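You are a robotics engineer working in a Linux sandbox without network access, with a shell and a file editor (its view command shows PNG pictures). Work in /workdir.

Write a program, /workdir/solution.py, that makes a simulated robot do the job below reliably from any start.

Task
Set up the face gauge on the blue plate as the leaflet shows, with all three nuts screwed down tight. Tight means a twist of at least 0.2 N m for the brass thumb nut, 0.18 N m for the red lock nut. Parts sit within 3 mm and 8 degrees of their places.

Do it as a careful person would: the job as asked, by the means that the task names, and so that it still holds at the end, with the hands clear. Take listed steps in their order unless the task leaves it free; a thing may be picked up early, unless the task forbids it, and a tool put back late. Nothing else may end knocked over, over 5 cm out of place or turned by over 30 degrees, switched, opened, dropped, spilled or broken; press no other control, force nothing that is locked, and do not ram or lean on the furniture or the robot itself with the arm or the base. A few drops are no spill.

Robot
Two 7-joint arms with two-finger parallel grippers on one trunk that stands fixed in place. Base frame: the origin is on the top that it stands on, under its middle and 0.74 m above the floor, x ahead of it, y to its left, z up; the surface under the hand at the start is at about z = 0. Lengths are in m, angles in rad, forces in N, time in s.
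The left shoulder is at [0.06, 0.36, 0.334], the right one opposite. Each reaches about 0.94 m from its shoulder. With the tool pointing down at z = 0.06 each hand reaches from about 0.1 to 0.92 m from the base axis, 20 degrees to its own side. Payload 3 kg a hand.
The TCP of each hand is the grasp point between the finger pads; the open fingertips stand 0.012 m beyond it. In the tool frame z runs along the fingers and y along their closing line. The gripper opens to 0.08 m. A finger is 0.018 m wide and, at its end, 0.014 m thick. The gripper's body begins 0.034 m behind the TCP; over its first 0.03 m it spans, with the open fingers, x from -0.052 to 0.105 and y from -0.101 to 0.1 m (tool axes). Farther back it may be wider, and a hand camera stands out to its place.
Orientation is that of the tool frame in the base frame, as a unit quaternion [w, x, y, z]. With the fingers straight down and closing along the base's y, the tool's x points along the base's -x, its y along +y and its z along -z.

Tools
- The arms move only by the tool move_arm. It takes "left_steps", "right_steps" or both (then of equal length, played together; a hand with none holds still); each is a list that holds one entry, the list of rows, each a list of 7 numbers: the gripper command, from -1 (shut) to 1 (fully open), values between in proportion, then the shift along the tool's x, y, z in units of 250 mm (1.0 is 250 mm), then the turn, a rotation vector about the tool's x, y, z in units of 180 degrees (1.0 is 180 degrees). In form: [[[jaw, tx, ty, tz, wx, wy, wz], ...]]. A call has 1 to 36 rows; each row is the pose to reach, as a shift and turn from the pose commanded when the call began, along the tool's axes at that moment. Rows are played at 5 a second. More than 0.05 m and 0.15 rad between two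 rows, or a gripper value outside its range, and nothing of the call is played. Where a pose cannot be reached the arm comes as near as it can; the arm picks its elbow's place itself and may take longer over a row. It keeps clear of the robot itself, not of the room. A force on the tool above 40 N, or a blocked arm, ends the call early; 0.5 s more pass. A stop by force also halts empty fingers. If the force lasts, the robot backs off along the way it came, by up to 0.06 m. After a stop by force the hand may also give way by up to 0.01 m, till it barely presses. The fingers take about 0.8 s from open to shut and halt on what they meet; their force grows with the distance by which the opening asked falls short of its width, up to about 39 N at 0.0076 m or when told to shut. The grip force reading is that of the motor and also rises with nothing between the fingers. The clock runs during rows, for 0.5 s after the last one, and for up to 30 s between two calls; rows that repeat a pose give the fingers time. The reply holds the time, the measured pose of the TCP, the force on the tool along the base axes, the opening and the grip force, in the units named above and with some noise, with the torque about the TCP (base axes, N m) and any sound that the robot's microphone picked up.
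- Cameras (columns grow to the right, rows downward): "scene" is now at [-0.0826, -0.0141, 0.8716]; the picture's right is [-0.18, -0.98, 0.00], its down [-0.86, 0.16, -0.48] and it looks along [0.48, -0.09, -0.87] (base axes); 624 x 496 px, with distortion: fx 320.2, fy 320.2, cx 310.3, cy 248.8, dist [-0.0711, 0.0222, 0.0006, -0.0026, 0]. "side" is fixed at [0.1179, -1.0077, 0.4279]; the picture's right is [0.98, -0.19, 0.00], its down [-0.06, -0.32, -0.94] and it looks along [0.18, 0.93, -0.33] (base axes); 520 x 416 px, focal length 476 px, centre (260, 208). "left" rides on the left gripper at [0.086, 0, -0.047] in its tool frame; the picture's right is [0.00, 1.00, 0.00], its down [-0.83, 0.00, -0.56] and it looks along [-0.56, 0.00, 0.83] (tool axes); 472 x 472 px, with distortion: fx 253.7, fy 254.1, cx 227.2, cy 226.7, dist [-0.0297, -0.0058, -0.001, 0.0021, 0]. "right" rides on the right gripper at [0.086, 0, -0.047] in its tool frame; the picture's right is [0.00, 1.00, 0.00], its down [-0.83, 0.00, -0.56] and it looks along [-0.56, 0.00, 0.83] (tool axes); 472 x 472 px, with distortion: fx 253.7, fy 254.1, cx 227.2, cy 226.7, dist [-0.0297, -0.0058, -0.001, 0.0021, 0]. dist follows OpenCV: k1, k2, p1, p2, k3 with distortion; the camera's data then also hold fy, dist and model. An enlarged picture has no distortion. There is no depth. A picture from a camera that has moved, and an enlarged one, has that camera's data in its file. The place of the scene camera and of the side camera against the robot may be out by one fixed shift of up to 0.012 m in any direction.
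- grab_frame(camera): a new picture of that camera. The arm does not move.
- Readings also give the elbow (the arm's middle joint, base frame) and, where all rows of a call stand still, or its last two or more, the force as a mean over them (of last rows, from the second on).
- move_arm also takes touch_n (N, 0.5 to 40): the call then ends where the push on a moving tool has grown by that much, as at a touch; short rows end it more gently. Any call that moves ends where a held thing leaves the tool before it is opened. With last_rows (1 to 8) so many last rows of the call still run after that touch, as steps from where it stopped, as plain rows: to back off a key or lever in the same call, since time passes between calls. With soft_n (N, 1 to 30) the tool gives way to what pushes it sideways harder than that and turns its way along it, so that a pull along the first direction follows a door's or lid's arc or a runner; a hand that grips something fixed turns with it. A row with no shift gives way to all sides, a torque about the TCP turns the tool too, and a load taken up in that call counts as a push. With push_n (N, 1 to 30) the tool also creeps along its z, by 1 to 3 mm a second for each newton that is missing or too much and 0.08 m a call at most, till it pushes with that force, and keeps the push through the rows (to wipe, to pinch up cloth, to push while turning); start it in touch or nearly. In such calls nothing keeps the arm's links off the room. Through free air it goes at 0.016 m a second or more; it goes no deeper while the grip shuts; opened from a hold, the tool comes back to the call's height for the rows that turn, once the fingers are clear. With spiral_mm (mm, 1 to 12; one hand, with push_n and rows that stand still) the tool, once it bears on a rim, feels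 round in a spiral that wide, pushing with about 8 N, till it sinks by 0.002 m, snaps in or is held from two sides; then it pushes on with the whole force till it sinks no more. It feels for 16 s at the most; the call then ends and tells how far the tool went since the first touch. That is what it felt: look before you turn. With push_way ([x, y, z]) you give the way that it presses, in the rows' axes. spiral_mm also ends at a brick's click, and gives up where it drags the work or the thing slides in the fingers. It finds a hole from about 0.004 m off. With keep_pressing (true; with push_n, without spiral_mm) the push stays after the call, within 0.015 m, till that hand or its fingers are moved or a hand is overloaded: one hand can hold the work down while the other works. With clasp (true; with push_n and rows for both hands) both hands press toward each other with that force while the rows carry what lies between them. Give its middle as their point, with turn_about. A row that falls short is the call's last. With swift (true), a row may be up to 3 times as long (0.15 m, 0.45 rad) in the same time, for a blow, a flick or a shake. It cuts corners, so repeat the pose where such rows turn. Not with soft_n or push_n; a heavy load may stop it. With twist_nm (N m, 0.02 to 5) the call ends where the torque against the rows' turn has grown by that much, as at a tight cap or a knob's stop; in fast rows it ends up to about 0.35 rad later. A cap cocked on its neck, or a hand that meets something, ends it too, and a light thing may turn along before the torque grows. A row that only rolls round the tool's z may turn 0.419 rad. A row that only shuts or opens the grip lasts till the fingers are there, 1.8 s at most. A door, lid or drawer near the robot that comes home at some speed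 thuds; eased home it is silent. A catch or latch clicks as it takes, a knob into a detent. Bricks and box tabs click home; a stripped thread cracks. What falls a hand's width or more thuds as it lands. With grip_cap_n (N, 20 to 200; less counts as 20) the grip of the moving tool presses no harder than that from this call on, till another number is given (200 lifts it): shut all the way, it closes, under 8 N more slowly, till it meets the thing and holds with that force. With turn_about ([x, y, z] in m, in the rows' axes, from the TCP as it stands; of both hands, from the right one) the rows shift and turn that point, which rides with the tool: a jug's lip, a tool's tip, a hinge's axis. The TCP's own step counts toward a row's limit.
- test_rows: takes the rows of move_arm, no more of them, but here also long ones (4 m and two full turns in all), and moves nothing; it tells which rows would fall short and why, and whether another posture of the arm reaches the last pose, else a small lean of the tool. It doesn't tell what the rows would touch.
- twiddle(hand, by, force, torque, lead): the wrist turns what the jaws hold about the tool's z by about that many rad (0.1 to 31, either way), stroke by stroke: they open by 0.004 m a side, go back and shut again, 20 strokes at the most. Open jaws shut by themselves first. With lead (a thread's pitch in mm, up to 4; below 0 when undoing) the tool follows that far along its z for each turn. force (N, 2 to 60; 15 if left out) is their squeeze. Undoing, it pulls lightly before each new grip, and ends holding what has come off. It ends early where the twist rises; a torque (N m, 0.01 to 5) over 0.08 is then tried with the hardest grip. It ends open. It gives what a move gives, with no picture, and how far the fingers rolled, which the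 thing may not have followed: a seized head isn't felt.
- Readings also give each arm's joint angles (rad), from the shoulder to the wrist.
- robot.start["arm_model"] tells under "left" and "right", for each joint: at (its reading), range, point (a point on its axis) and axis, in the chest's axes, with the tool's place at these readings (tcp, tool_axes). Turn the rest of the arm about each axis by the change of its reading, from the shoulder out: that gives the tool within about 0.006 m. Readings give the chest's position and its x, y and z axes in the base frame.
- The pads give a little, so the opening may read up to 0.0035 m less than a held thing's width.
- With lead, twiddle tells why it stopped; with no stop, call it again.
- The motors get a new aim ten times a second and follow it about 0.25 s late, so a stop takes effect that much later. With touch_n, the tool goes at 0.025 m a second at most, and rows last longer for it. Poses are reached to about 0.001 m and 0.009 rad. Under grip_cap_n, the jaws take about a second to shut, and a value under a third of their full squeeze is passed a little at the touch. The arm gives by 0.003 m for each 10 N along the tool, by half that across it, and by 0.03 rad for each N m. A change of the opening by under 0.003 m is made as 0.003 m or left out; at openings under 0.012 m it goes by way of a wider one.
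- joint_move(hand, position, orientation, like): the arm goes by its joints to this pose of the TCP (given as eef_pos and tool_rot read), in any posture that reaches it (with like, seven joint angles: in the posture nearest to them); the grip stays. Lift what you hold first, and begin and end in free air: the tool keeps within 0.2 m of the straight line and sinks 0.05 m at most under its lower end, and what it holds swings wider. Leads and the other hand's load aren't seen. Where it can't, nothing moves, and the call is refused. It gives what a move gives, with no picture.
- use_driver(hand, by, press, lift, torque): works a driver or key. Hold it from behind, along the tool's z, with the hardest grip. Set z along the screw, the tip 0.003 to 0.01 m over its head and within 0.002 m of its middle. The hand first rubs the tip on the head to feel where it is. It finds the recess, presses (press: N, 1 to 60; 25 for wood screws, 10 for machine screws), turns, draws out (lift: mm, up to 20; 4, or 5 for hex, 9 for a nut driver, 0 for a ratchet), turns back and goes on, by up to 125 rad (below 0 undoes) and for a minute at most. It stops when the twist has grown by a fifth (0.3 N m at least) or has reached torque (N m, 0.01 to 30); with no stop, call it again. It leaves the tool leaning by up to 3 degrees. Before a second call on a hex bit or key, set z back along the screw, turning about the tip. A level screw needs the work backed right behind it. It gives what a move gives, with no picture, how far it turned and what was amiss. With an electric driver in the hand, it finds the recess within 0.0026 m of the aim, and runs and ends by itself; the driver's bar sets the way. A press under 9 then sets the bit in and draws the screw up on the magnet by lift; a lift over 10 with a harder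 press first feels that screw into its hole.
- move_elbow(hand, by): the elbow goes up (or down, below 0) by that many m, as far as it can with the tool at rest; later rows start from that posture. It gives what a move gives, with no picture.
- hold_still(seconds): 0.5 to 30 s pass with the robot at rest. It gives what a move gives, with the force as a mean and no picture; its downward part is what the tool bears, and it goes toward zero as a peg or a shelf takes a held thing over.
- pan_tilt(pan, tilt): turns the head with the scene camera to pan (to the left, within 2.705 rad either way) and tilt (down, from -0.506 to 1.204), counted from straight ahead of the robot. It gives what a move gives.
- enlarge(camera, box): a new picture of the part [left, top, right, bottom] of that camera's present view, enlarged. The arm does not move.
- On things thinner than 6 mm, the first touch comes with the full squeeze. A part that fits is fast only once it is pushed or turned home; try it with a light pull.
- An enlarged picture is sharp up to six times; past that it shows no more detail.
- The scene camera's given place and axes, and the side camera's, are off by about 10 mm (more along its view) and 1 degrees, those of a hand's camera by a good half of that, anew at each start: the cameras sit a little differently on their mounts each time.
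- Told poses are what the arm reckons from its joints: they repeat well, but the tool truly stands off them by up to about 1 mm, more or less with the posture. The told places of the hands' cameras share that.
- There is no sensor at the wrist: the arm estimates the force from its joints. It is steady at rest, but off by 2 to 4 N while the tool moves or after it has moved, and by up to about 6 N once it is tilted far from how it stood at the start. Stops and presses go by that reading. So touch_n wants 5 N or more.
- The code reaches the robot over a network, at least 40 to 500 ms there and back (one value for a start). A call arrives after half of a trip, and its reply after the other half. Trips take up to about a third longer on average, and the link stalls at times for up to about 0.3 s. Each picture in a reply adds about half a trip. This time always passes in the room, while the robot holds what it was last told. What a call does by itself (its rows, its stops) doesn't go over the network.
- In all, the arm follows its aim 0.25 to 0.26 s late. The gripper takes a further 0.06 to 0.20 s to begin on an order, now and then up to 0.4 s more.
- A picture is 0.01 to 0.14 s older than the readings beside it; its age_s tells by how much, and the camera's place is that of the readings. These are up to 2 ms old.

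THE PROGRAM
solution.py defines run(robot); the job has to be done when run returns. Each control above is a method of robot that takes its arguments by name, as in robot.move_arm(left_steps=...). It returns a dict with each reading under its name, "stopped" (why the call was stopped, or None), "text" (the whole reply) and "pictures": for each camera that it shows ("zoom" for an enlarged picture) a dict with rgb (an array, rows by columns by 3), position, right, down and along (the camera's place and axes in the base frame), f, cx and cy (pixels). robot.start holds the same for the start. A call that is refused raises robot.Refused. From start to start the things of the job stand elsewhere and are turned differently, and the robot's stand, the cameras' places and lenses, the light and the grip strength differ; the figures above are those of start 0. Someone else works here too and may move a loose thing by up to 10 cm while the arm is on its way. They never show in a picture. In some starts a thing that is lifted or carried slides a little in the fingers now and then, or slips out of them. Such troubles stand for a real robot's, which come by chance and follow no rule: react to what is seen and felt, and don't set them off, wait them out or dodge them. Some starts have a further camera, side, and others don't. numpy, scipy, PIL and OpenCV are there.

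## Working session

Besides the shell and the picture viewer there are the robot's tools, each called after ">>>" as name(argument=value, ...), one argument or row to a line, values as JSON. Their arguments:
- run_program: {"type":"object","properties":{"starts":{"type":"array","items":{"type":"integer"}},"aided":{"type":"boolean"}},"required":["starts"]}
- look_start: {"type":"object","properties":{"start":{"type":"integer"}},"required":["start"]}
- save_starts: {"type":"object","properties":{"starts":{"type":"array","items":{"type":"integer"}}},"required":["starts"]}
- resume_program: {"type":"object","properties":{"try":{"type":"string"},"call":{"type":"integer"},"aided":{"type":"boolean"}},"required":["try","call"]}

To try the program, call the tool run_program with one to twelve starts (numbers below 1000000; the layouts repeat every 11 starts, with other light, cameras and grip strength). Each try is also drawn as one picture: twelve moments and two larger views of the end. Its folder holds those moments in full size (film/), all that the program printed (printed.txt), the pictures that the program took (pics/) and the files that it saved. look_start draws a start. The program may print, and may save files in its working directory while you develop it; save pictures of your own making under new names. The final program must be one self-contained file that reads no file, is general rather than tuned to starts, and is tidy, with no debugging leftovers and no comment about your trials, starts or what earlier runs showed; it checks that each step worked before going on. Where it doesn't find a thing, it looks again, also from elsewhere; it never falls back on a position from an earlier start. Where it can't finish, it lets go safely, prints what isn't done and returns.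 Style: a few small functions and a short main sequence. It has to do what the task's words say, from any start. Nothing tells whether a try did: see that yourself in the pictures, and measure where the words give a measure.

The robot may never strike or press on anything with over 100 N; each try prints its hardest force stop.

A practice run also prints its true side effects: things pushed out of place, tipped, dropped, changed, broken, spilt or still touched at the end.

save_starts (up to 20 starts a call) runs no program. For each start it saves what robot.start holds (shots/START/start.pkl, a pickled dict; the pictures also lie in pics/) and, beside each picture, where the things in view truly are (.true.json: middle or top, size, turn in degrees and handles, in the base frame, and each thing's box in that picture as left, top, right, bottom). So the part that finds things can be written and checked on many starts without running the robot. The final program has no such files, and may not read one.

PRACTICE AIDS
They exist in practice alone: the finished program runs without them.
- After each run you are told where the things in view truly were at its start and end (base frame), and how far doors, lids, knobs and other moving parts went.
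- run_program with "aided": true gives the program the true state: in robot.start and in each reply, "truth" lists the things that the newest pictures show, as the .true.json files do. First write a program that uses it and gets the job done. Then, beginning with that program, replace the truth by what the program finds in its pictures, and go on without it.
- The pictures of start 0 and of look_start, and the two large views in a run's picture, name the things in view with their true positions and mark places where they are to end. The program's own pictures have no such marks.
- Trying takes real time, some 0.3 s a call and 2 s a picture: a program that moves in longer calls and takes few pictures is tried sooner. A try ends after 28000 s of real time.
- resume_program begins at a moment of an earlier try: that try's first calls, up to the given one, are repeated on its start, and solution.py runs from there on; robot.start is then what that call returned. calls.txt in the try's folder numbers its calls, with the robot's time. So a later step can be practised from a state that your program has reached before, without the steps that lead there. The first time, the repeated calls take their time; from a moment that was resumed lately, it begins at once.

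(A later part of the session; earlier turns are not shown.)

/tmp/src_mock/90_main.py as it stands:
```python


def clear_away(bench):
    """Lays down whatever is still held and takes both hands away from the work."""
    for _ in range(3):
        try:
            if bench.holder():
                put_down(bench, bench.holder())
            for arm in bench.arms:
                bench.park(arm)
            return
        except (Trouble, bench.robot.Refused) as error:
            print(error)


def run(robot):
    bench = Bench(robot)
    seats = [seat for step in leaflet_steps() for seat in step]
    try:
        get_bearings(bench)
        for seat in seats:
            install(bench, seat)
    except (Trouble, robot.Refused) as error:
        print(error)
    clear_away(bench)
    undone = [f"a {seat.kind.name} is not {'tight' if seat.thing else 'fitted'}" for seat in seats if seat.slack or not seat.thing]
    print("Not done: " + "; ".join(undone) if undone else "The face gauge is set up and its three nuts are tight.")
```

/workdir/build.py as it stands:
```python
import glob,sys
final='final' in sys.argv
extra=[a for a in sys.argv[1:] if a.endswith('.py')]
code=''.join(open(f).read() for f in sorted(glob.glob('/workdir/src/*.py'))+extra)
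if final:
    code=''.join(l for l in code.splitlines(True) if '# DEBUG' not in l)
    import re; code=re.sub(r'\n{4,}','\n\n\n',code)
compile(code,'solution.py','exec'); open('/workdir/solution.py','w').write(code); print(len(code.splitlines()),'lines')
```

```bash
cd /workdir; ls /tmp/bash_jobs.1000/d624d59bce70; cat /tmp/bash_jobs.1000/d624d59bce70/rc 2>/dev/null; cut -c1-1200 /tmp/m1.txt; echo ----; cut -c1-1200 /tmp/m2.txt; ps aux | grep mock | head
```

```text
pid
stderr
stdout
waiter
L3 s11 OK 463 s [2, 6, 126, 8, 168, 31, 9, 21, 6, 2, 16, 12, 3, 12, 40] {'move': 249, 'joint': 130, 'head': 1} 
    ['button: the button is not in the fingers', 'hand-over button', 'button: the button is not in the fingers', 'hand-over button', 'hand-over pilot', 'pilot: the pilot is not in the fingers', 'hand-over pilot', 'sleeve: the sleeve is not in the fingers', 'red nut: the red nut is not where it was seen'] 
    ['slip button [ 0.352 -0.018  0.012] [0. 0. 1.] *2', 'moved button [ 0.301 -0.119  0.012] *1', 'slip pilot [ 0.384 -0.04   0.012] [1. 0. 0.] *1', 'drag ring [ 0.226 -0.348  0.008] *1', 'slip sleeve [0.171 0.036 0.014] [0. 0. 1.] *1', 'short left [0.245 0.067 0.084] *1', 'moved red nut [ 0.078 -0.221  0.008] *1', 'laid red nut [ 0.28  -0.18   0.008] 0.2 *1']
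L1 s11 OK 157 s [2, 6, 9, 38, 9, 5, 5, 5, 10, 20, 12, 12, 2, 5, 16] {'move': 229, 'joint': 108, 'head': 1} 
    ['button: the button is not in the fingers', 'hand-over button', 'clamp: the clamp is not where it was seen', 'hand-over clamp', 'clamp: the cla*2', 'hand-over clamp'] 
    ['slip button [0.102 0.2   0.006] [1. 0. 0.] *1', 'short left [0.295 0.04  0.093] *1', 'moved clamp [ 0.388 -0.256  0.006] *1', 'laid clamp [0.37  0.39  0.006] 0.2 *1', 'moved clamp [0.428 0.431 0.006] *1', 'slip clamp [0.388 0.416 0.011] [0. 1. 0.] *1', 'short right [ 0.295 -0.06   0.082] *1']
L5 s11 OK 271 s [2, 21, 8, 8, 37, 34, 6, 5, 2, 1, 10, 101, 3, 3, 29] {'move': 237, 'joint': 116, 'head': 2} 
    ['button: the bu*2', 'hand-over butt*2', 'ring: the ring is not in the fingers', 'hand-over ring', 'ring: the other hand cannot come to the part', 'hand-over ring', 'ring: the other hand cannot come to the part', 'hand-over ring', 'ring: the other hand cannot come to the part', 'ring: the ring is not in the fingers', 'brass nut: the brass nut is not in the fingers'] 
    ['slip button [0.172 0.092 0.006] [1. 0. 0.] *1', 'moved button [0.164 0.113 0.006] *1', 'slip button [0.404 0.383 0.006] [1. 0. 0.] *1', 'slip ring [ 0.236 -0.009  0.026] [1. 0. 0.] *1', 'slip ring [0.394 0.262 0.008] [0. 0. 1.] *1', 'short left [ 0.295 -0.01   0.127] *1', 'slip brass nut [ 0.31  -0.169  0.008] [0. 0. 1.] *1', 'laid red nut [ 0.34  -0.27   0.008] 0.2 *1']
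L7 s11 OK 257 s [2, 13, 5, 20, 8, 48, 10, 7, 2, 1, 16, 15, 3, 30, 77] {'move': 244, 'joint': 125, 'head': 4} 
    ['button: the button is not in the fingers', 'hand-over button', 'ring: the right arm found no way', 'ring: the left arm found no way', 'dial: the dial*3', 'red nut: the r*2', 'hand-over red nut'] 
    ['slip button [0.43  0.354 0.012] [ 0.  0. -1.] *1', 'short left [0.43  0.354 0.075] *1', 'slip dial [0.391 0.061 0.031] [-0.4  0.   0.9] *1', 'slip dial [0.412 0.082 0.031] [-0.4  0.   0.9] *1', 'slip dial [0.399 0.063 0.031] [-0.4  0.   0.9] *1', 'moved red nut [ 0.334 -0.141  0.008] *1', 'slip red nut [0.484 0.009 0.013] [1. 0. 0.] *1', 'drag red nut [0.439 0.009 0.013] *1', 'laid red nut [ 0.37  -0.18   0.013] 0.2 *1']
----
L3 s12 OK 479 s [2, 11, 56, 11, 46, 27, 8, 18, 8, 11, 15, 12, 137, 83, 32] {'move': 252, 'joint': 151, 'head': 1} 
    ['button: the button is not in the fingers', 'hand-over button', 'hand-over pilot', 'pilot: the pilot is not in the fingers', 'hand-over pilot', 'sleeve: the sleeve is not where it was seen', 'column: the column is not in the fingers', 'column: the left arm found no way', 'column: the right arm found no way', 'dial: the dial is not in the fingers', 'red nut: the red nut is not where it was seen'] 
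    ['slip button [ 0.429 -0.069  0.012] [0. 0. 1.] *1', 'slip pilot [0.161 0.064 0.025] [ 0.  0. -1.] *1', 'drag ring [ 0.226 -0.348  0.008] *1', 'moved sleeve [0.177 0.01  0.014] *1', 'moved red nut [ 0.069 -0.165  0.008] *1', 'slip column [0.378 0.083 0.01 ] [1. 0. 0.] *1', 'laid dial [ 0.31  -0.21   0.031] 0.2 *1', 'slip dial [ 0.398 -0.005  0.015] [ 0.  -1.   0.2] *1', 'laid dial [ 0.31  -0.21   0.015] 0.2 *1']
L0 s12 OK 156 s [2, 7, 13, 12, 10, 14, 6, 8, 2, 3, 13, 41, 3, 9, 13] {'move': 213, 'joint': 101, 'head': 1} 
    ['button: the button is not where it was seen', 'hand-over button', 'ring: the ring is not in the fingers', 'brass nut: the brass nut is not in the fingers', 'hand-over brass nut', 'dial: the dial is not in the fingers'] 
    ['moved button [0.348 0.03  0.012] *1', 'slip ring [ 0.411 -0.23   0.008] [0. 0. 1.] *1', 'slip brass nut [ 0.362 -0.36   0.013] [1. 0. 0.] *1', 'slip dial [0.236 0.265 0.015] [0.  1.  0.2] *1']
agent     9833  0.0  0.0   4320  2644 ?        S    10:30   0:00 grep mock
```

```bash
cd /workdir; export OMP_NUM_THREADS=1; cp -r src dev/bak/src_$(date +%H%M); python build.py final; python dev/lint.py; wc -l solution.py src/*
```

```text
2236 lines
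unused top []
attrs never read set()
longest [(27, 'pick'), (26, 'hand_over'), (24, '__init__'), (23, 'get_bearings'), (23, 'bench_picture'), (22, 'solve_joints'), (22, 'install'), (21, 'shortest_chain')]
widest [148, 147, 146, 144, 143, 142, 141, 140]
['    red, green, blue = np.moveaxis(np.log(cv2.GaussianBlur(rgb.astype(np.float32), (0, 0), 1.0) + 8), -1, 0)']
  2236 solution.py
   106 src/00_head.py
    16 src/05_debug.py
   101 src/10_shapes.py
    67 src/20_models.py
    43 src/25_kinds.py
   178 src/30_vision.py
   222 src/35_finding.py
   249 src/40_arms.py
   167 src/50_world.py
   256 src/55_grips.py
   214 src/60_bench.py
   137 src/65_seats.py
    93 src/70_handling.py
   258 src/75_taking.py
   149 src/80_job.py
    31 src/90_main.py
  4523 total
```

```bash
cd /workdir; cat src/80_job.py src/90_main.py
```

```text
# ---------------------------------------------------------------- the job

def find_in_seat(bench, seat):
    """Looks from some side whether a part that has gone missing is in the seat; tells whether it is."""
    thing = Thing(seat.kind, seat_pose(bench, seat))
    arm = take_vantage(bench, bench.arms, thing.middle(), 0.2, RANDOM.uniform(0, 2 * math.pi, 4))
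    height = height_in_seat(bench, arm, thing, seat) if arm else None
    if height is not None:
        bench.things.append(thing)
        if height < 4 * MM and not seat.lead:
            seat.fill(thing, seat_pose(bench, seat))
    return height is not None


def find_again(bench, seat):
    """Looks for what was lost or moved: in the seat and close by first, then with the head, then all over the bench."""
    place = seat_pose(bench, seat)[:3, 3]
    near, bench.doubt = place if bench.doubt is None else bench.doubt, None
    kinds = [kind for kind in KINDS.values() if kind.name in PINCHES and bench.missing(kind)]
    if seat.kind in kinds and np.linalg.norm((near - place)[:2]) < 0.08 and any(find_in_seat(bench, seat) for _ in range(2)):
        return
    if kinds:
        glance(bench, near)
    if not kinds or any(bench.missing(kind) for kind in kinds):
        survey(bench, bench_picture(bench), (0.6, 0.38))
    search(bench, [seat.kind, *kinds], near)
    if not bench.loose(seat.kind):
        raise Trouble(f"no {seat.kind.name} was found")


def examine(bench, thing):
    """Takes a close look at a thing from wherever a hand's camera can see it."""
    thing.examined = True
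    arm = take_vantage(bench, bench.arms, thing.middle(), 0.2)
    if arm:
        inspect(bench, arm, thing)


def shift_aside(bench, thing):
    """Moves a loose thing to a free spot; tells whether there was a way to."""
    hold = thing.kind.name in PINCHES and plan_shift(bench, thing)
    if hold:
        log("shift aside", thing.kind.name)  # DEBUG
        pick(bench, thing, hold, lambda: plan_shift(bench, thing))
        if hold.arm.load or bench.other(hold.arm).load:
            put_down(bench, bench.holder())
    return bool(hold)


def draw_out(bench, thing):
    """Drags a loose thing out into the open with the fingertips on top of it; tells whether there was a way to."""
    hold = thing.kind.name in PINCHES and plan_draw(bench, thing)
    if not hold:
        return False
    arm, step = hold.arm, hold.station.rise[-1]
    log("draw out", thing.kind.name, thing.middle(), step, arm.name, hold.tool[:3, 2].round(2), hold.tool[:3, 0].round(2), hold.cost, hold.grip.cost)  # DEBUG
    approach(bench, hold)
    inspect(bench, arm, thing)
    if gap(thing.pose @ hold.grip.tool, hold.tool)[0] < 3 * MM:
        bench.barred.append(hold)
        drag(arm, thing, hold.tool, step)
    return True


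def in_the_way(bench, seat):
    """The loose things that lie where the seat's part has to go."""
    place = seat_pose(bench, seat)
    return [thing for thing in bench.loose() if any(
        clearance(thing.shape, thing.pose, [(seat.kind.shape, shift(z=up) @ place)]) < 2 * MM for up in (0, seat.depth / 2, seat.depth))]


def make_way(bench, seat, things):
    """Moves one thing that may be keeping these parts from the seat: one on or near the seat, one near them, or one of them."""
    crowded = not one_handed(bench.arms, seat.kind, seat_station(bench, things[0], seat))
    spots = np.array([seat_pose(bench, seat)[:3, 3]] if crowded else [thing.middle() for thing in things])
    apart = {other: np.linalg.norm(spots - other.middle(), axis=1).min() - other.shape.radius for other in bench.loose()}
    nearby = sorted((other for other in apart if apart[other] < 0.08), key=lambda other: (other.shifts, other not in things, apart[other]))
    if not any(move(bench, other) for move in (shift_aside, draw_out) for other in in_the_way(bench, seat) or nearby):
        bench.barred.clear()
        bench.doubt = spots[0]
        raise Trouble(f"there is no way to take the {seat.kind.name}")


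def fetch(bench, seat):
    """Picks up a part for the seat, or else moves what keeps it from that."""
    place, blocking = seat_pose(bench, seat)[:3, 3], in_the_way(bench, seat)
    things = sorted(bench.loose(seat.kind), key=lambda thing: np.linalg.norm(thing.middle() - place) - thing.pose[2, 2] - 3 * (thing in blocking))
    for thing in things:
        hold = set(blocking) <= {thing} and plan_pick(bench, thing, seat)
        if hold:
            return pick(bench, thing, hold, lambda: plan_pick(bench, thing, seat))
    unsure = next((thing for thing in blocking or things if not thing.examined), None)
    return examine(bench, unsure) if unsure else make_way(bench, seat, things)


def deliver(bench, arm, seat):
    """Takes the held thing one stage nearer to the seat: into it, into the other hand, or to a better place to be gripped."""
    if arm.load.kind is not seat.kind or arm.load.tries >= 3:
        return put_down(bench, arm)
    target = seat_station(bench, arm.load, seat, above=MM)
    hold = target.hold(arm, held_grip(arm))
    log("deliver", hold and hold.cost, describe(held_grip(arm)))  # DEBUG
    if not hold or hold.cost > 14:
        measure_load(arm)
        hold, take = target.hold(arm, held_grip(arm)), plan_take(bench, arm, target)
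        if take and (not hold or hold.cost > 14):
            return hand_over(bench, arm, take)
    return insert(bench, arm, seat, hold) if hold else put_down(bench, arm)


def recover(bench, seat, trouble):
    """Forgets where a lost thing was, looks at one that has slid, and lifts the hands and their load clear of the work."""
    if isinstance(trouble, Lost) and not bench.holder():
        bench.things.remove(trouble.thing)
        bench.doubt, bench.unsure = trouble.near, [(seat.kind.shape, seat_pose(bench, seat))]
    for arm in bench.arms:
        if arm.load and isinstance(trouble, Slid):
            measure_load(arm, slid=0.018)
        lowest = apply(arm.tool @ arm.load.in_hand, arm.load.shape.corners)[:, 2].min() if arm.load else np.inf
        rise = max(0.1 - arm.tool[2, 3], 0.06 - lowest)
        if rise > MM:
            arm.slide(rise * Z, pace=0.015, touch_n=10)


def install(bench, seat):
    """Gets a part into its seat, going on from whatever state each stage leaves."""
    trouble = None
    for _ in range(40):
        try:
            if trouble:
                pending, trouble = trouble, None
                recover(bench, seat, pending)
            if bench.holder():
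                deliver(bench, bench.holder(), seat)
            elif bench.doubt is not None or not bench.loose(seat.kind):
                find_again(bench, seat)
            else:
                fetch(bench, seat)
        except (Trouble, bench.robot.Refused) as error:
            trouble = error
            print(f"{seat.kind.name}: {error}")
            log("TROUBLE", error)  # DEBUG
        if seat.thing:
            bench.barred.clear()
            bench.unsure = []
            return
    raise Trouble(f"the {seat.kind.name} could not be fitted")


def clear_away(bench):
    """Lays down whatever is still held, at the worst straight below the hand, and takes both hands away from the work."""
    for attempt in range(4):
        try:
            arm = bench.holder()
            if arm and attempt < 2:
                put_down(bench, arm)
            elif arm:
                arm.slide(-arm.tool[2, 3] * Z, pace=0.02, touch_n=8)
                leave(arm, 10 * MM)
            for arm in bench.arms:
                bench.park(arm)
            return
        except (Trouble, bench.robot.Refused) as error:
            print(error)


def run(robot):
    bench = Bench(robot)
    seats = [seat for step in leaflet_steps() for seat in step]
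    try:
        get_bearings(bench)
        for seat in seats:
            install(bench, seat)
    except (Trouble, robot.Refused) as error:
        print(error)
    clear_away(bench)
    undone = [f"a {seat.kind.name} is not {'tight' if seat.thing else 'fitted'}" for seat in seats if seat.slack or not seat.thing]
    print("Not done: " + "; ".join(undone) if undone else "The face gauge is set up and its three nuts are tight.")
```

>>> run_program(
  starts=[4004,4005,4006,4007,4008,4009,4010,4011,4012,4013,4014],
)

```text
start 4004: the program ran to its end; ended at 1558 s after 623 calls; force stops 0; side effects: none; picture: runs/032_start4004/film.png
truly, at the start (base frame, m): rest button middle [0.146, 0.073, 0.012], turned 83.0 degrees; rest button middle [0.204, -0.111, 0.012], turned -16.0 degrees; centring pilot middle [0.308, 0.009, 0.019], turned 44.0 degrees; green-banded ring middle [0.447, -0.402, 0.008], turned -4.0 degrees; riser sleeve middle [0.289, -0.276, 0.014], turned -121.0 degrees; strap clamp middle [0.138, -0.066, 0.006], turned -81.0 degrees; riser sleeve middle [0.382, -0.468, 0.014], turned -30.0 degrees; strap clamp middle [0.474, -0.173, 0.006], turned -56.0 degrees; square column middle [0.307, 0.102, 0.056], turned -91.0 degrees; dial gauge middle [0.462, -0.019, 0.015], turned -128.0 degrees; brass thumb nut middle [0.321, -0.401, 0.008], turned 93.0 degrees; brass thumb nut middle [0.174, -0.157, 0.008], turned 173.0 degrees; red lock nut middle [0.416, -0.319, 0.008], turned -51.0 degrees; leaflet middle [0.628, -0.205, 0.133], turned -90.0 degrees; dial stand middle [0.425, 0.09, 0.025], turned -90.0 degrees
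truly, at the end (base frame, m): rest button middle [0.285, -0.093, 0.022], turned -127.0 degrees; rest button middle [0.315, -0.11, 0.022], turned 19.0 degrees; centring pilot middle [0.295, -0.11, 0.032], turned -29.0 degrees; green-banded ring middle [0.295, -0.11, 0.042], turned 57.0 degrees; riser sleeve middle [0.295, -0.06, 0.036], turned -106.0 degrees; strap clamp middle [0.296, -0.06, 0.055], turned 90.0 degrees; riser sleeve middle [0.295, -0.16, 0.036], turned 74.0 degrees; strap clamp middle [0.295, -0.159, 0.055], turned -91.0 degrees; square column middle [0.372, -0.11, 0.056], turned -92.0 degrees; dial gauge middle [0.345, -0.11, 0.096], turned -91.0 degrees; brass thumb nut middle [0.295, -0.16, 0.068], turned -16.0 degrees; brass thumb nut middle [0.295, -0.06, 0.068], turned -115.0 degrees; red lock nut middle [0.372, -0.11, 0.101], turned -76.0 degrees
button: the other hand cannot come to the part
The face gauge is set up and its three nuts are tight.

start 4005: the program ran to its end; ended at 1432 s after 595 calls; force stops 0; side effects: none; picture: runs/032_start4005/film.png
truly, at the start (base frame, m): rest button middle [0.135, 0.172, 0.012], turned 163.0 degrees; rest button middle [0.457, 0.045, 0.012], turned -16.0 degrees; rest button middle [0.412, 0.122, 0.012], turned -98.0 degrees; centring pilot middle [0.426, 0.324, 0.025], turned -140.0 degrees; green-banded ring middle [0.132, -0.081, 0.008], turned 12.0 degrees; riser sleeve middle [0.398, -0.341, 0.014], turned -44.0 degrees; strap clamp middle [0.116, 0.083, 0.006], turned 141.0 degrees; riser sleeve middle [0.212, -0.268, 0.014], turned 145.0 degrees; strap clamp middle [0.373, -0.239, 0.006], turned 159.0 degrees; square column middle [0.269, 0.181, 0.056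], turned -88.0 degrees; dial gauge middle [0.449, -0.063, 0.015], turned 174.0 degrees; brass thumb nut middle [0.2, -0.056, 0.008], turned 37.0 degrees; brass thumb nut middle [0.366, -0.419, 0.008], turned 122.0 degrees; red lock nut middle [0.191, -0.199, 0.008], turned -117.0 degrees; leaflet middle [0.628, -0.076, 0.133], turned -91.0 degrees; dial stand middle [0.425, 0.19, 0.025], turned -90.0 degrees
truly, at the end (base frame, m): rest button middle [0.285, -0.027, 0.022], turned 177.0 degrees; rest button middle [0.314, -0.01, 0.022], turned -91.0 degrees; rest button middle [0.285, 0.007, 0.022], turned -173.0 degrees; centring pilot middle [0.295, -0.01, 0.032], turned -140.0 degrees; green-banded ring middle [0.295, -0.01, 0.042], turned 53.0 degrees; riser sleeve middle [0.295, -0.06, 0.036], turned -25.0 degrees; strap clamp middle [0.295, -0.059, 0.055], turned -91.0 degrees; riser sleeve middle [0.295, 0.04, 0.036], turned -171.0 degrees; strap clamp middle [0.295, 0.04, 0.055], turned 89.0 degrees; square column middle [0.372, -0.01, 0.056], turned -91.0 degrees; dial gauge middle [0.345, -0.01, 0.096], turned -91.0 degrees; brass thumb nut middle [0.295, 0.04, 0.068], turned 33.0 degrees; brass thumb nut middle [0.295, -0.06, 0.068], turned 99.0 degrees; red lock nut middle [0.371, -0.01, 0.102], turned 83.0 degrees
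sleeve: the fingers did not close on the sleeve
clamp: the clamp has slid in the fingers
clamp: the clamp is not in the fingers
brass nut: the brass nut is not in the fingers
The face gauge is set up and its three nuts are tight.

start 4006: the program ran to its end; ended at 1442 s after 561 calls; force stops 0; side effects: none; picture: runs/032_start4006/film.png
truly, at the start (base frame, m): rest button middle [0.249, 0.206, 0.012], turned 35.0 degrees; rest button middle [0.441, 0.183, 0.012], turned 104.0 degrees; rest button middle [0.16, 0.258, 0.012], turned 139.0 degrees; centring pilot middle [0.393, 0.405, 0.025], turned 50.0 degrees; green-banded ring middle [0.275, -0.127, 0.008], turned -81.0 degrees; riser sleeve middle [0.14, 0.12, 0.014], turned -130.0 degrees; strap clamp middle [0.347, -0.255, 0.006], turned 36.0 degrees; riser sleeve middle [0.059, -0.189, 0.014], turned 32.0 degrees; strap clamp middle [0.457, 0.017, 0.006], turned 89.0 degrees; square column middle [0.331, 0.302, 0.056], turned -90.0 degrees; dial gauge middle [0.192, 0.296, 0.015], turned 90.0 degrees; brass thumb nut middle [0.211, 0.1, 0.008], turned 23.0 degrees; brass thumb nut middle [0.143, 0.062, 0.008], turned -138.0 degrees; red lock nut middle [0.178, -0.04, 0.008], turned -156.0 degrees; leaflet middle [0.616, 0.118, 0.133], turned -87.0 degrees; dial stand middle [0.425, 0.29, 0.025], turned -90.0 degrees
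truly, at the end (base frame, m): rest button middle [0.315, 0.09, 0.022], turned -11.0 degrees; rest button middle [0.285, 0.107, 0.022], turned -76.0 degrees; rest button middle [0.285, 0.073, 0.022], turned -100.0 degrees; centring pilot middle [0.295, 0.09, 0.032], turned 34.0 degrees; green-banded ring middle [0.295, 0.09, 0.042], turned -65.0 degrees; riser sleeve middle [0.295, 0.14, 0.036], turned -178.0 degrees; strap clamp middle [0.295, 0.14, 0.055], turned 90.0 degrees; riser sleeve middle [0.295, 0.04, 0.036], turned 47.0 degrees; strap clamp middle [0.295, 0.041, 0.055], turned -90.0 degrees; square column middle [0.372, 0.09, 0.056], turned -90.0 degrees; dial gauge middle [0.345, 0.09, 0.096], turned -90.0 degrees; brass thumb nut middle [0.295, 0.14, 0.068], turned 61.0 degrees; brass thumb nut middle [0.295, 0.04, 0.068], turned 84.0 degrees; red lock nut middle [0.371, 0.09, 0.102], turned 180.0 degrees
clamp: the clamp has slid in the fingers
clamp: the clamp is not in the fingers
The face gauge is set up and its three nuts are tight.

start 4007: the program ran to its end; ended at 1707 s after 764 calls; force stops 0; side effects: none; picture: runs/032_start4007/film.png
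truly, at the start (base frame, m): rest button middle [0.128, 0.251, 0.012], turned -125.0 degrees; rest button middle [0.175, 0.032, 0.006], turned 90.0 degrees; rest button middle [0.398, -0.041, 0.012], turned -115.0 degrees; centring pilot middle [0.147, 0.086, 0.012], turned 90.0 degrees; green-banded ring middle [0.181, -0.348, 0.008], turned -165.0 degrees; riser sleeve middle [0.118, 0.12, 0.014], turned 168.0 degrees; strap clamp middle [0.231, -0.138, 0.006], turned 116.0 degrees; riser sleeve middle [0.14, -0.061, 0.014], turned 137.0 degrees; strap clamp middle [0.106, 0.021, 0.006], turned 146.0 degrees; square column middle [0.259, 0.277, 0.056], turned -84.0 degrees; dial gauge middle [0.344, 0.018, 0.042], turned 131.0 degrees; brass thumb nut middle [0.343, -0.113, 0.008], turned -173.0 degrees; brass thumb nut middle [0.194, -0.221, 0.008], turned 96.0 degrees; red lock nut middle [0.068, -0.187, 0.008], turned -3.0 degrees; leaflet middle [0.556, -0.109, 0.133], turned -97.0 degrees; dial stand middle [0.375, 0.24, 0.025], turned -90.0 degrees
truly, at the end (base frame, m): rest button middle [0.235, 0.057, 0.022], turned 116.0 degrees; rest button middle [0.235, 0.023, 0.022], turned 131.0 degrees; rest button middle [0.264, 0.04, 0.022], turned -144.0 degrees; centring pilot middle [0.245, 0.04, 0.032], turned -111.0 degrees; green-banded ring middle [0.245, 0.04, 0.042], turned 89.0 degrees; riser sleeve middle [0.245, 0.09, 0.036], turned 127.0 degrees; strap clamp middle [0.245, -0.009, 0.055], turned -90.0 degrees; riser sleeve middle [0.245, -0.01, 0.036], turned -160.0 degrees; strap clamp middle [0.245, 0.09, 0.055], turned 89.0 degrees; square column middle [0.322, 0.04, 0.056], turned -92.0 degrees; dial gauge middle [0.295, 0.041, 0.096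], turned -91.0 degrees; brass thumb nut middle [0.245, 0.09, 0.068], turned 166.0 degrees; brass thumb nut middle [0.245, -0.01, 0.068], turned 134.0 degrees; red lock nut middle [0.322, 0.04, 0.101], turned -3.0 degrees
button: the fingers did not close on the button
button: the fingers did not close on the button
button: the button is not where it was seen
button: the button is not where it was seen
button: the other hand cannot come to the part
button: the other hand cannot come to the part
button: the other hand cannot come to the part
pilot: the other hand cannot come to the part
The face gauge is set up and its three nuts are tight.

start 4008: the program ran to its end; ended at 1603 s after 668 calls; force stops 0; side effects: none; picture: runs/032_start4008/film.png
truly, at the start (base frame, m): rest button middle [0.2, 0.225, 0.012], turned -22.0 degrees; rest button middle [0.34, 0.109, 0.006], turned 180.0 degrees; centring pilot middle [0.464, 0.08, 0.025], turned 108.0 degrees; green-banded ring middle [0.291, -0.201, 0.008], turned 55.0 degrees; riser sleeve middle [0.184, -0.266, 0.014], turned 94.0 degrees; strap clamp middle [0.383, -0.187, 0.006], turned -71.0 degrees; riser sleeve middle [0.266, -0.114, 0.014], turned 135.0 degrees; strap clamp middle [0.227, -0.319, 0.006], turned 92.0 degrees; square column middle [0.331, 0.202, 0.056], turned -92.0 degrees; dial gauge middle [0.469, -0.098, 0.015], turned 162.0 degrees; brass thumb nut middle [0.17, -0.024, 0.008], turned -26.0 degrees; brass thumb nut middle [0.073, -0.143, 0.008], turned 78.0 degrees; red lock nut middle [0.186, -0.087, 0.008], turned 54.0 degrees; leaflet middle [0.62, -0.124, 0.133], turned -89.0 degrees; dial stand middle [0.425, 0.19, 0.025], turned -90.0 degrees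; pin rack middle [0.306, 0.218, 0.011], turned -92.0 degrees
truly, at the end (base frame, m): rest button middle [0.285, 0.007, 0.022], turned 98.0 degrees; rest button middle [0.285, -0.027, 0.022], turned 86.0 degrees; centring pilot middle [0.295, -0.01, 0.032], turned 123.0 degrees; green-banded ring middle [0.295, -0.01, 0.042], turned 67.0 degrees; riser sleeve middle [0.295, -0.06, 0.036], turned 151.0 degrees; strap clamp middle [0.295, 0.039, 0.055], turned 89.0 degrees; riser sleeve middle [0.295, 0.04, 0.036], turned 150.0 degrees; strap clamp middle [0.295, -0.059, 0.055], turned -91.0 degrees; square column middle [0.372, -0.01, 0.056], turned -91.0 degrees; dial gauge middle [0.345, -0.009, 0.096], turned -91.0 degrees; brass thumb nut middle [0.295, 0.04, 0.068], turned -18.0 degrees; brass thumb nut middle [0.295, -0.06, 0.068], turned 115.0 degrees; red lock nut middle [0.371, -0.01, 0.102], turned 106.0 degrees
button: the other hand cannot come to the part
button: the other hand cannot come to the part
button: the other hand cannot come to the part
The face gauge is set up and its three nuts are tight.

start 4009: the program ran to its end; ended at 1605 s after 573 calls; force stops 0; side effects: none; picture: runs/032_start4009/film.png
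truly, at the start (base frame, m): rest button middle [0.214, 0.1, 0.012], turned -4.0 degrees; rest button middle [0.346, 0.297, 0.012], turned 121.0 degrees; rest button middle [0.477, 0.212, 0.012], turned 95.0 degrees; centring pilot middle [0.089, 0.002, 0.025], turned 29.0 degrees; green-banded ring middle [0.434, -0.452, 0.008], turned 149.0 degrees; riser sleeve middle [0.425, -0.118, 0.014], turned -43.0 degrees; strap clamp middle [0.154, -0.019, 0.006], turned -12.0 degrees; riser sleeve middle [0.201, -0.167, 0.014], turned 101.0 degrees; strap clamp middle [0.298, -0.317, 0.006], turned -19.0 degrees; square column middle [0.319, 0.166, 0.056], turned -88.0 degrees; dial gauge middle [0.441, -0.036, 0.031], turned 84.0 degrees; brass thumb nut middle [0.352, -0.24, 0.008], turned -90.0 degrees; brass thumb nut middle [0.275, -0.407, 0.008], turned 63.0 degrees; red lock nut middle [0.085, -0.227, 0.008], turned 119.0 degrees; leaflet middle [0.609, -0.117, 0.133], turned -91.0 degrees; dial stand middle [0.425, 0.14, 0.025], turned -90.0 degrees
truly, at the end (base frame, m): rest button middle [0.315, -0.06, 0.022], turned -93.0 degrees; rest button middle [0.285, -0.077, 0.022], turned 150.0 degrees; rest button middle [0.285, -0.043, 0.022], turned 51.0 degrees; centring pilot middle [0.295, -0.06, 0.032], turned -16.0 degrees; green-banded ring middle [0.295, -0.06, 0.042], turned -149.0 degrees; riser sleeve middle [0.295, -0.01, 0.036], turned -13.0 degrees; strap clamp middle [0.295, -0.01, 0.055], turned 89.0 degrees; riser sleeve middle [0.295, -0.11, 0.036], turned 115.0 degrees; strap clamp middle [0.295, -0.109, 0.055], turned -91.0 degrees; square column middle [0.372, -0.06, 0.056], turned -91.0 degrees; dial gauge middle [0.345, -0.059,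 0.096], turned -91.0 degrees; brass thumb nut middle [0.295, -0.01, 0.068], turned 86.0 degrees; brass thumb nut middle [0.295, -0.11, 0.068], turned -61.0 degrees; red lock nut middle [0.371, -0.06, 0.102], turned 172.0 degrees
The face gauge is set up and its three nuts are tight.

start 4010: the program ran to its end; ended at 1477 s after 616 calls; force stops 0; side effects: none; picture: runs/032_start4010/film.png
truly, at the start (base frame, m): rest button middle [0.429, 0.164, 0.012], turned 51.0 degrees; rest button middle [0.534, 0.27, 0.012], turned -166.0 degrees; rest button middle [0.337, 0.193, 0.012], turned 161.0 degrees; centring pilot middle [0.399, 0.388, 0.025], turned 131.0 degrees; green-banded ring middle [0.143, 0.154, 0.008], turned -141.0 degrees; riser sleeve middle [0.236, -0.045, 0.014], turned -118.0 degrees; strap clamp middle [0.175, -0.257, 0.006], turned -43.0 degrees; riser sleeve middle [0.435, -0.237, 0.014], turned 150.0 degrees; strap clamp middle [0.356, -0.225, 0.006], turned 124.0 degrees; square column middle [0.277, 0.286, 0.056], turned -86.0 degrees; dial gauge middle [0.352, -0.021, 0.042], turned 44.0 degrees; brass thumb nut middle [0.167, 0.018, 0.008], turned 53.0 degrees; brass thumb nut middle [0.267, -0.094, 0.008], turned 164.0 degrees; red lock nut middle [0.088, -0.071, 0.008], turned -132.0 degrees; leaflet middle [0.595, -0.062, 0.133], turned -87.0 degrees; dial stand middle [0.425, 0.29, 0.025], turned -90.0 degrees
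truly, at the end (base frame, m): rest button middle [0.285, 0.107, 0.022], turned -104.0 degrees; rest button middle [0.285, 0.073, 0.022], turned 89.0 degrees; rest button middle [0.315, 0.09, 0.022], turned -49.0 degrees; centring pilot middle [0.295, 0.09, 0.032], turned 101.0 degrees; green-banded ring middle [0.295, 0.09, 0.042], turned -175.0 degrees; riser sleeve middle [0.295, 0.14, 0.036], turned -104.0 degrees; strap clamp middle [0.295, 0.041, 0.055], turned -90.0 degrees; riser sleeve middle [0.295, 0.04, 0.036], turned -139.0 degrees; strap clamp middle [0.294, 0.139, 0.055], turned 90.0 degrees; square column middle [0.372, 0.09, 0.056], turned -90.0 degrees; dial gauge middle [0.345, 0.09, 0.096], turned -89.0 degrees; brass thumb nut middle [0.295, 0.14, 0.068], turned 34.0 degrees; brass thumb nut middle [0.295, 0.04, 0.068], turned 129.0 degrees; red lock nut middle [0.371, 0.09, 0.102], turned 84.0 degrees
clamp: the fingers did not close on the clamp
The face gauge is set up and its three nuts are tight.

start 4011: the program ran to its end; ended at 1359 s after 568 calls; force stops 0; side effects: none; picture: runs/032_start4011/film.png
truly, at the start (base frame, m): rest button middle [0.119, 0.032, 0.012], turned 35.0 degrees; rest button middle [0.377, 0.331, 0.012], turned -175.0 degrees; rest button middle [0.446, 0.055, 0.012], turned 112.0 degrees; centring pilot middle [0.079, 0.195, 0.025], turned 142.0 degrees; green-banded ring middle [-0.024, -0.18, 0.008], turned 2.0 degrees; riser sleeve middle [0.391, 0.037, 0.014], turned 166.0 degrees; strap clamp middle [0.251, -0.234, 0.006], turned -118.0 degrees; riser sleeve middle [0.302, -0.093, 0.014], turned 108.0 degrees; strap clamp middle [0.159, -0.164, 0.006], turned 119.0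 degrees; square column middle [0.265, 0.255, 0.056], turned -90.0 degrees; dial gauge middle [0.345, 0.157, 0.015], turned 59.0 degrees; brass thumb nut middle [0.356, -0.119, 0.008], turned 31.0 degrees; brass thumb nut middle [0.309, -0.231, 0.008], turned -139.0 degrees; red lock nut middle [0.357, -0.172, 0.008], turned -57.0 degrees; dial stand middle [0.375, 0.241, 0.025], turned -90.0 degrees; leaflet middle [0.583, 0.01, 0.133], turned -90.0 degrees
truly, at the end (base frame, m): rest button middle [0.264, 0.04, 0.022], turned -55.0 degrees; rest button middle [0.235, 0.023, 0.022], turned 65.0 degrees; rest button middle [0.235, 0.057, 0.022], turned -23.0 degrees; centring pilot middle [0.245, 0.04, 0.032], turned 112.0 degrees; green-banded ring middle [0.245, 0.041, 0.042], turned 48.0 degrees; riser sleeve middle [0.245, 0.09, 0.036], turned -179.0 degrees; strap clamp middle [0.245, -0.009, 0.055], turned -90.0 degrees; riser sleeve middle [0.245, -0.01, 0.036], turned 123.0 degrees; strap clamp middle [0.245, 0.09, 0.055], turned 90.0 degrees; square column middle [0.322, 0.04, 0.056], turned -91.0 degrees; dial gauge middle [0.295, 0.041, 0.096], turned -91.0 degrees; brass thumb nut middle [0.245, 0.09, 0.068], turned 28.0 degrees; brass thumb nut middle [0.245, -0.01, 0.068], turned -110.0 degrees; red lock nut middle [0.321, 0.04, 0.102], turned -79.0 degrees
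ring: the right arm found no way
ring: the left arm found no way
ring: the left arm found no way
The face gauge is set up and its three nuts are tight.

start 4012: the program ran to its end; ended at 1561 s after 639 calls; force stops 0; side effects: none; picture: runs/032_start4012/film.png
truly, at the start (base frame, m): rest button middle [0.142, -0.058, 0.012], turned -39.0 degrees; rest button middle [0.164, 0.028, 0.012], turned -24.0 degrees; rest button middle [0.448, 0.073, 0.012], turned 107.0 degrees; centring pilot middle [0.407, 0.05, 0.025], turned 67.0 degrees; green-banded ring middle [0.457, -0.031, 0.008], turned -117.0 degrees; riser sleeve middle [0.181, -0.013, 0.014], turned -68.0 degrees; strap clamp middle [0.192, -0.13, 0.006], turned -27.0 degrees; riser sleeve middle [0.331, -0.207, 0.014], turned 22.0 degrees; strap clamp middle [0.245, -0.233, 0.006], turned -117.0 degrees; square column middle [0.315, 0.169, 0.056], turned -101.0 degrees; dial gauge middle [0.095, 0.05, 0.015], turned 77.0 degrees; brass thumb nut middle [0.356, -0.253, 0.008], turned -167.0 degrees; brass thumb nut middle [0.348, -0.337, 0.008], turned -149.0 degrees; red lock nut middle [0.419, -0.208, 0.008], turned -27.0 degrees; leaflet middle [0.625, -0.204, 0.133], turned -87.0 degrees; dial stand middle [0.425, 0.14, 0.025], turned -90.0 degrees
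truly, at the end (base frame, m): rest button middle [0.314, -0.06, 0.022], turned -26.0 degrees; rest button middle [0.285, -0.043, 0.022], turned -116.0 degrees; rest button middle [0.285, -0.077, 0.022], turned -28.0 degrees; centring pilot middle [0.295, -0.06, 0.032], turned -110.0 degrees; green-banded ring middle [0.295, -0.06, 0.042], turned -114.0 degrees; riser sleeve middle [0.295, -0.01, 0.036], turned -41.0 degrees; strap clamp middle [0.294, -0.011, 0.055], turned 90.0 degrees; riser sleeve middle [0.295, -0.11, 0.036], turned 17.0 degrees; strap clamp middle [0.294, -0.11, 0.055], turned -90.0 degrees; square column middle [0.372, -0.06, 0.056], turned -91.0 degrees; dial gauge middle [0.345, -0.059, 0.096], turned -91.0 degrees; brass thumb nut middle [0.295, -0.01, 0.068], turned -2.0 degrees; brass thumb nut middle [0.295, -0.11, 0.068], turned -61.0 degrees; red lock nut middle [0.371, -0.06, 0.102], turned -34.0 degrees
pilot: the pilot is not where it was seen
The face gauge is set up and its three nuts are tight.

start 4013: the program ran to its end; ended at 1533 s after 531 calls; force stops 0; side effects: none; picture: runs/032_start4013/film.png
truly, at the start (base frame, m): rest button middle [0.072, 0.202, 0.012], turned -175.0 degrees; rest button middle [0.373, 0.006, 0.012], turned -28.0 degrees; centring pilot middle [0.123, 0.196, 0.025], turned -16.0 degrees; green-banded ring middle [0.22, -0.36, 0.008], turned 138.0 degrees; riser sleeve middle [0.393, -0.129, 0.014], turned 150.0 degrees; strap clamp middle [0.261, -0.135, 0.006], turned 128.0 degrees; riser sleeve middle [0.323, -0.255, 0.014], turned -164.0 degrees; strap clamp middle [0.121, 0.091, 0.006], turned -140.0 degrees; square column middle [0.277, 0.242, 0.056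], turned -85.0 degrees; dial gauge middle [0.324, 0.4, 0.015], turned -11.0 degrees; brass thumb nut middle [0.189, -0.246, 0.008], turned 174.0 degrees; brass thumb nut middle [0.054, -0.201, 0.008], turned 171.0 degrees; red lock nut middle [0.417, -0.178, 0.008], turned 16.0 degrees; leaflet middle [0.554, -0.098, 0.133], turned -89.0 degrees; dial stand middle [0.375, 0.24, 0.025], turned -90.0 degrees; pin rack middle [0.251, 0.255, 0.011], turned -85.0 degrees
truly, at the end (base frame, m): rest button middle [0.235, 0.023, 0.022], turned -64.0 degrees; rest button middle [0.235, 0.057, 0.022], turned 76.0 degrees; centring pilot middle [0.245, 0.04, 0.032], turned -47.0 degrees; green-banded ring middle [0.245, 0.04, 0.042], turned 47.0 degrees; riser sleeve middle [0.245, 0.09, 0.036], turned -178.0 degrees; strap clamp middle [0.245, -0.009, 0.055], turned -91.0 degrees; riser sleeve middle [0.245, -0.01, 0.036], turned -158.0 degrees; strap clamp middle [0.245, 0.09, 0.055], turned 88.0 degrees; square column middle [0.322, 0.04, 0.056], turned -92.0 degrees; dial gauge middle [0.295, 0.04, 0.096], turned -91.0 degrees; brass thumb nut middle [0.245, 0.09, 0.068], turned -104.0 degrees; brass thumb nut middle [0.245, -0.01, 0.068], turned -179.0 degrees; red lock nut middle [0.322, 0.04, 0.101], turned -38.0 degrees
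The face gauge is set up and its three nuts are tight.

start 4014: the program ran to its end; ended at 1458 s after 562 calls; force stops 0; side effects: none; picture: runs/032_start4014/film.png
truly, at the start (base frame, m): rest button middle [0.506, 0.297, 0.012], turned -49.0 degrees; rest button middle [0.162, 0.204, 0.012], turned 112.0 degrees; rest button middle [0.484, -0.012, 0.012], turned -146.0 degrees; centring pilot middle [0.221, -0.048, 0.025], turned 146.0 degrees; green-banded ring middle [0.279, -0.166, 0.008], turned -37.0 degrees; riser sleeve middle [0.163, -0.038, 0.014], turned -172.0 degrees; strap clamp middle [0.192, 0.073, 0.006], turned 98.0 degrees; riser sleeve middle [0.369, -0.315, 0.014], turned -35.0 degrees; strap clamp middle [0.464, -0.1, 0.006], turned -26.0 degrees; square column middle [0.322, 0.22, 0.056], turned -83.0 degrees; dial gauge middle [0.328, -0.175, 0.015], turned 8.0 degrees; brass thumb nut middle [0.377, -0.457, 0.008], turned 137.0 degrees; brass thumb nut middle [0.078, -0.215, 0.008], turned -57.0 degrees; red lock nut middle [0.413, -0.196, 0.008], turned 17.0 degrees; leaflet middle [0.62, -0.082, 0.133], turned -91.0 degrees; dial stand middle [0.425, 0.19, 0.025], turned -90.0 degrees
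truly, at the end (base frame, m): rest button middle [0.285, -0.027, 0.022], turned -157.0 degrees; rest button middle [0.285, 0.007, 0.022], turned -105.0 degrees; rest button middle [0.315, -0.01, 0.022], turned -104.0 degrees; centring pilot middle [0.295, -0.01, 0.032], turned 162.0 degrees; green-banded ring middle [0.295, -0.01, 0.042], turned -30.0 degrees; riser sleeve middle [0.295, 0.04, 0.036], turned 165.0 degrees; strap clamp middle [0.295, 0.039, 0.055], turned 89.0 degrees; riser sleeve middle [0.295, -0.06, 0.036], turned -29.0 degrees; strap clamp middle [0.294, -0.059, 0.055], turned -90.0 degrees; square column middle [0.372, -0.01, 0.056], turned -91.0 degrees; dial gauge middle [0.345, -0.009, 0.096], turned -91.0 degrees; brass thumb nut middle [0.295, 0.04, 0.068], turned 159.0 degrees; brass thumb nut middle [0.295, -0.06, 0.068], turned -69.0 degrees; red lock nut middle [0.371, -0.01, 0.102], turned 25.0 degrees
The face gauge is set up and its three nuts are tight.
```

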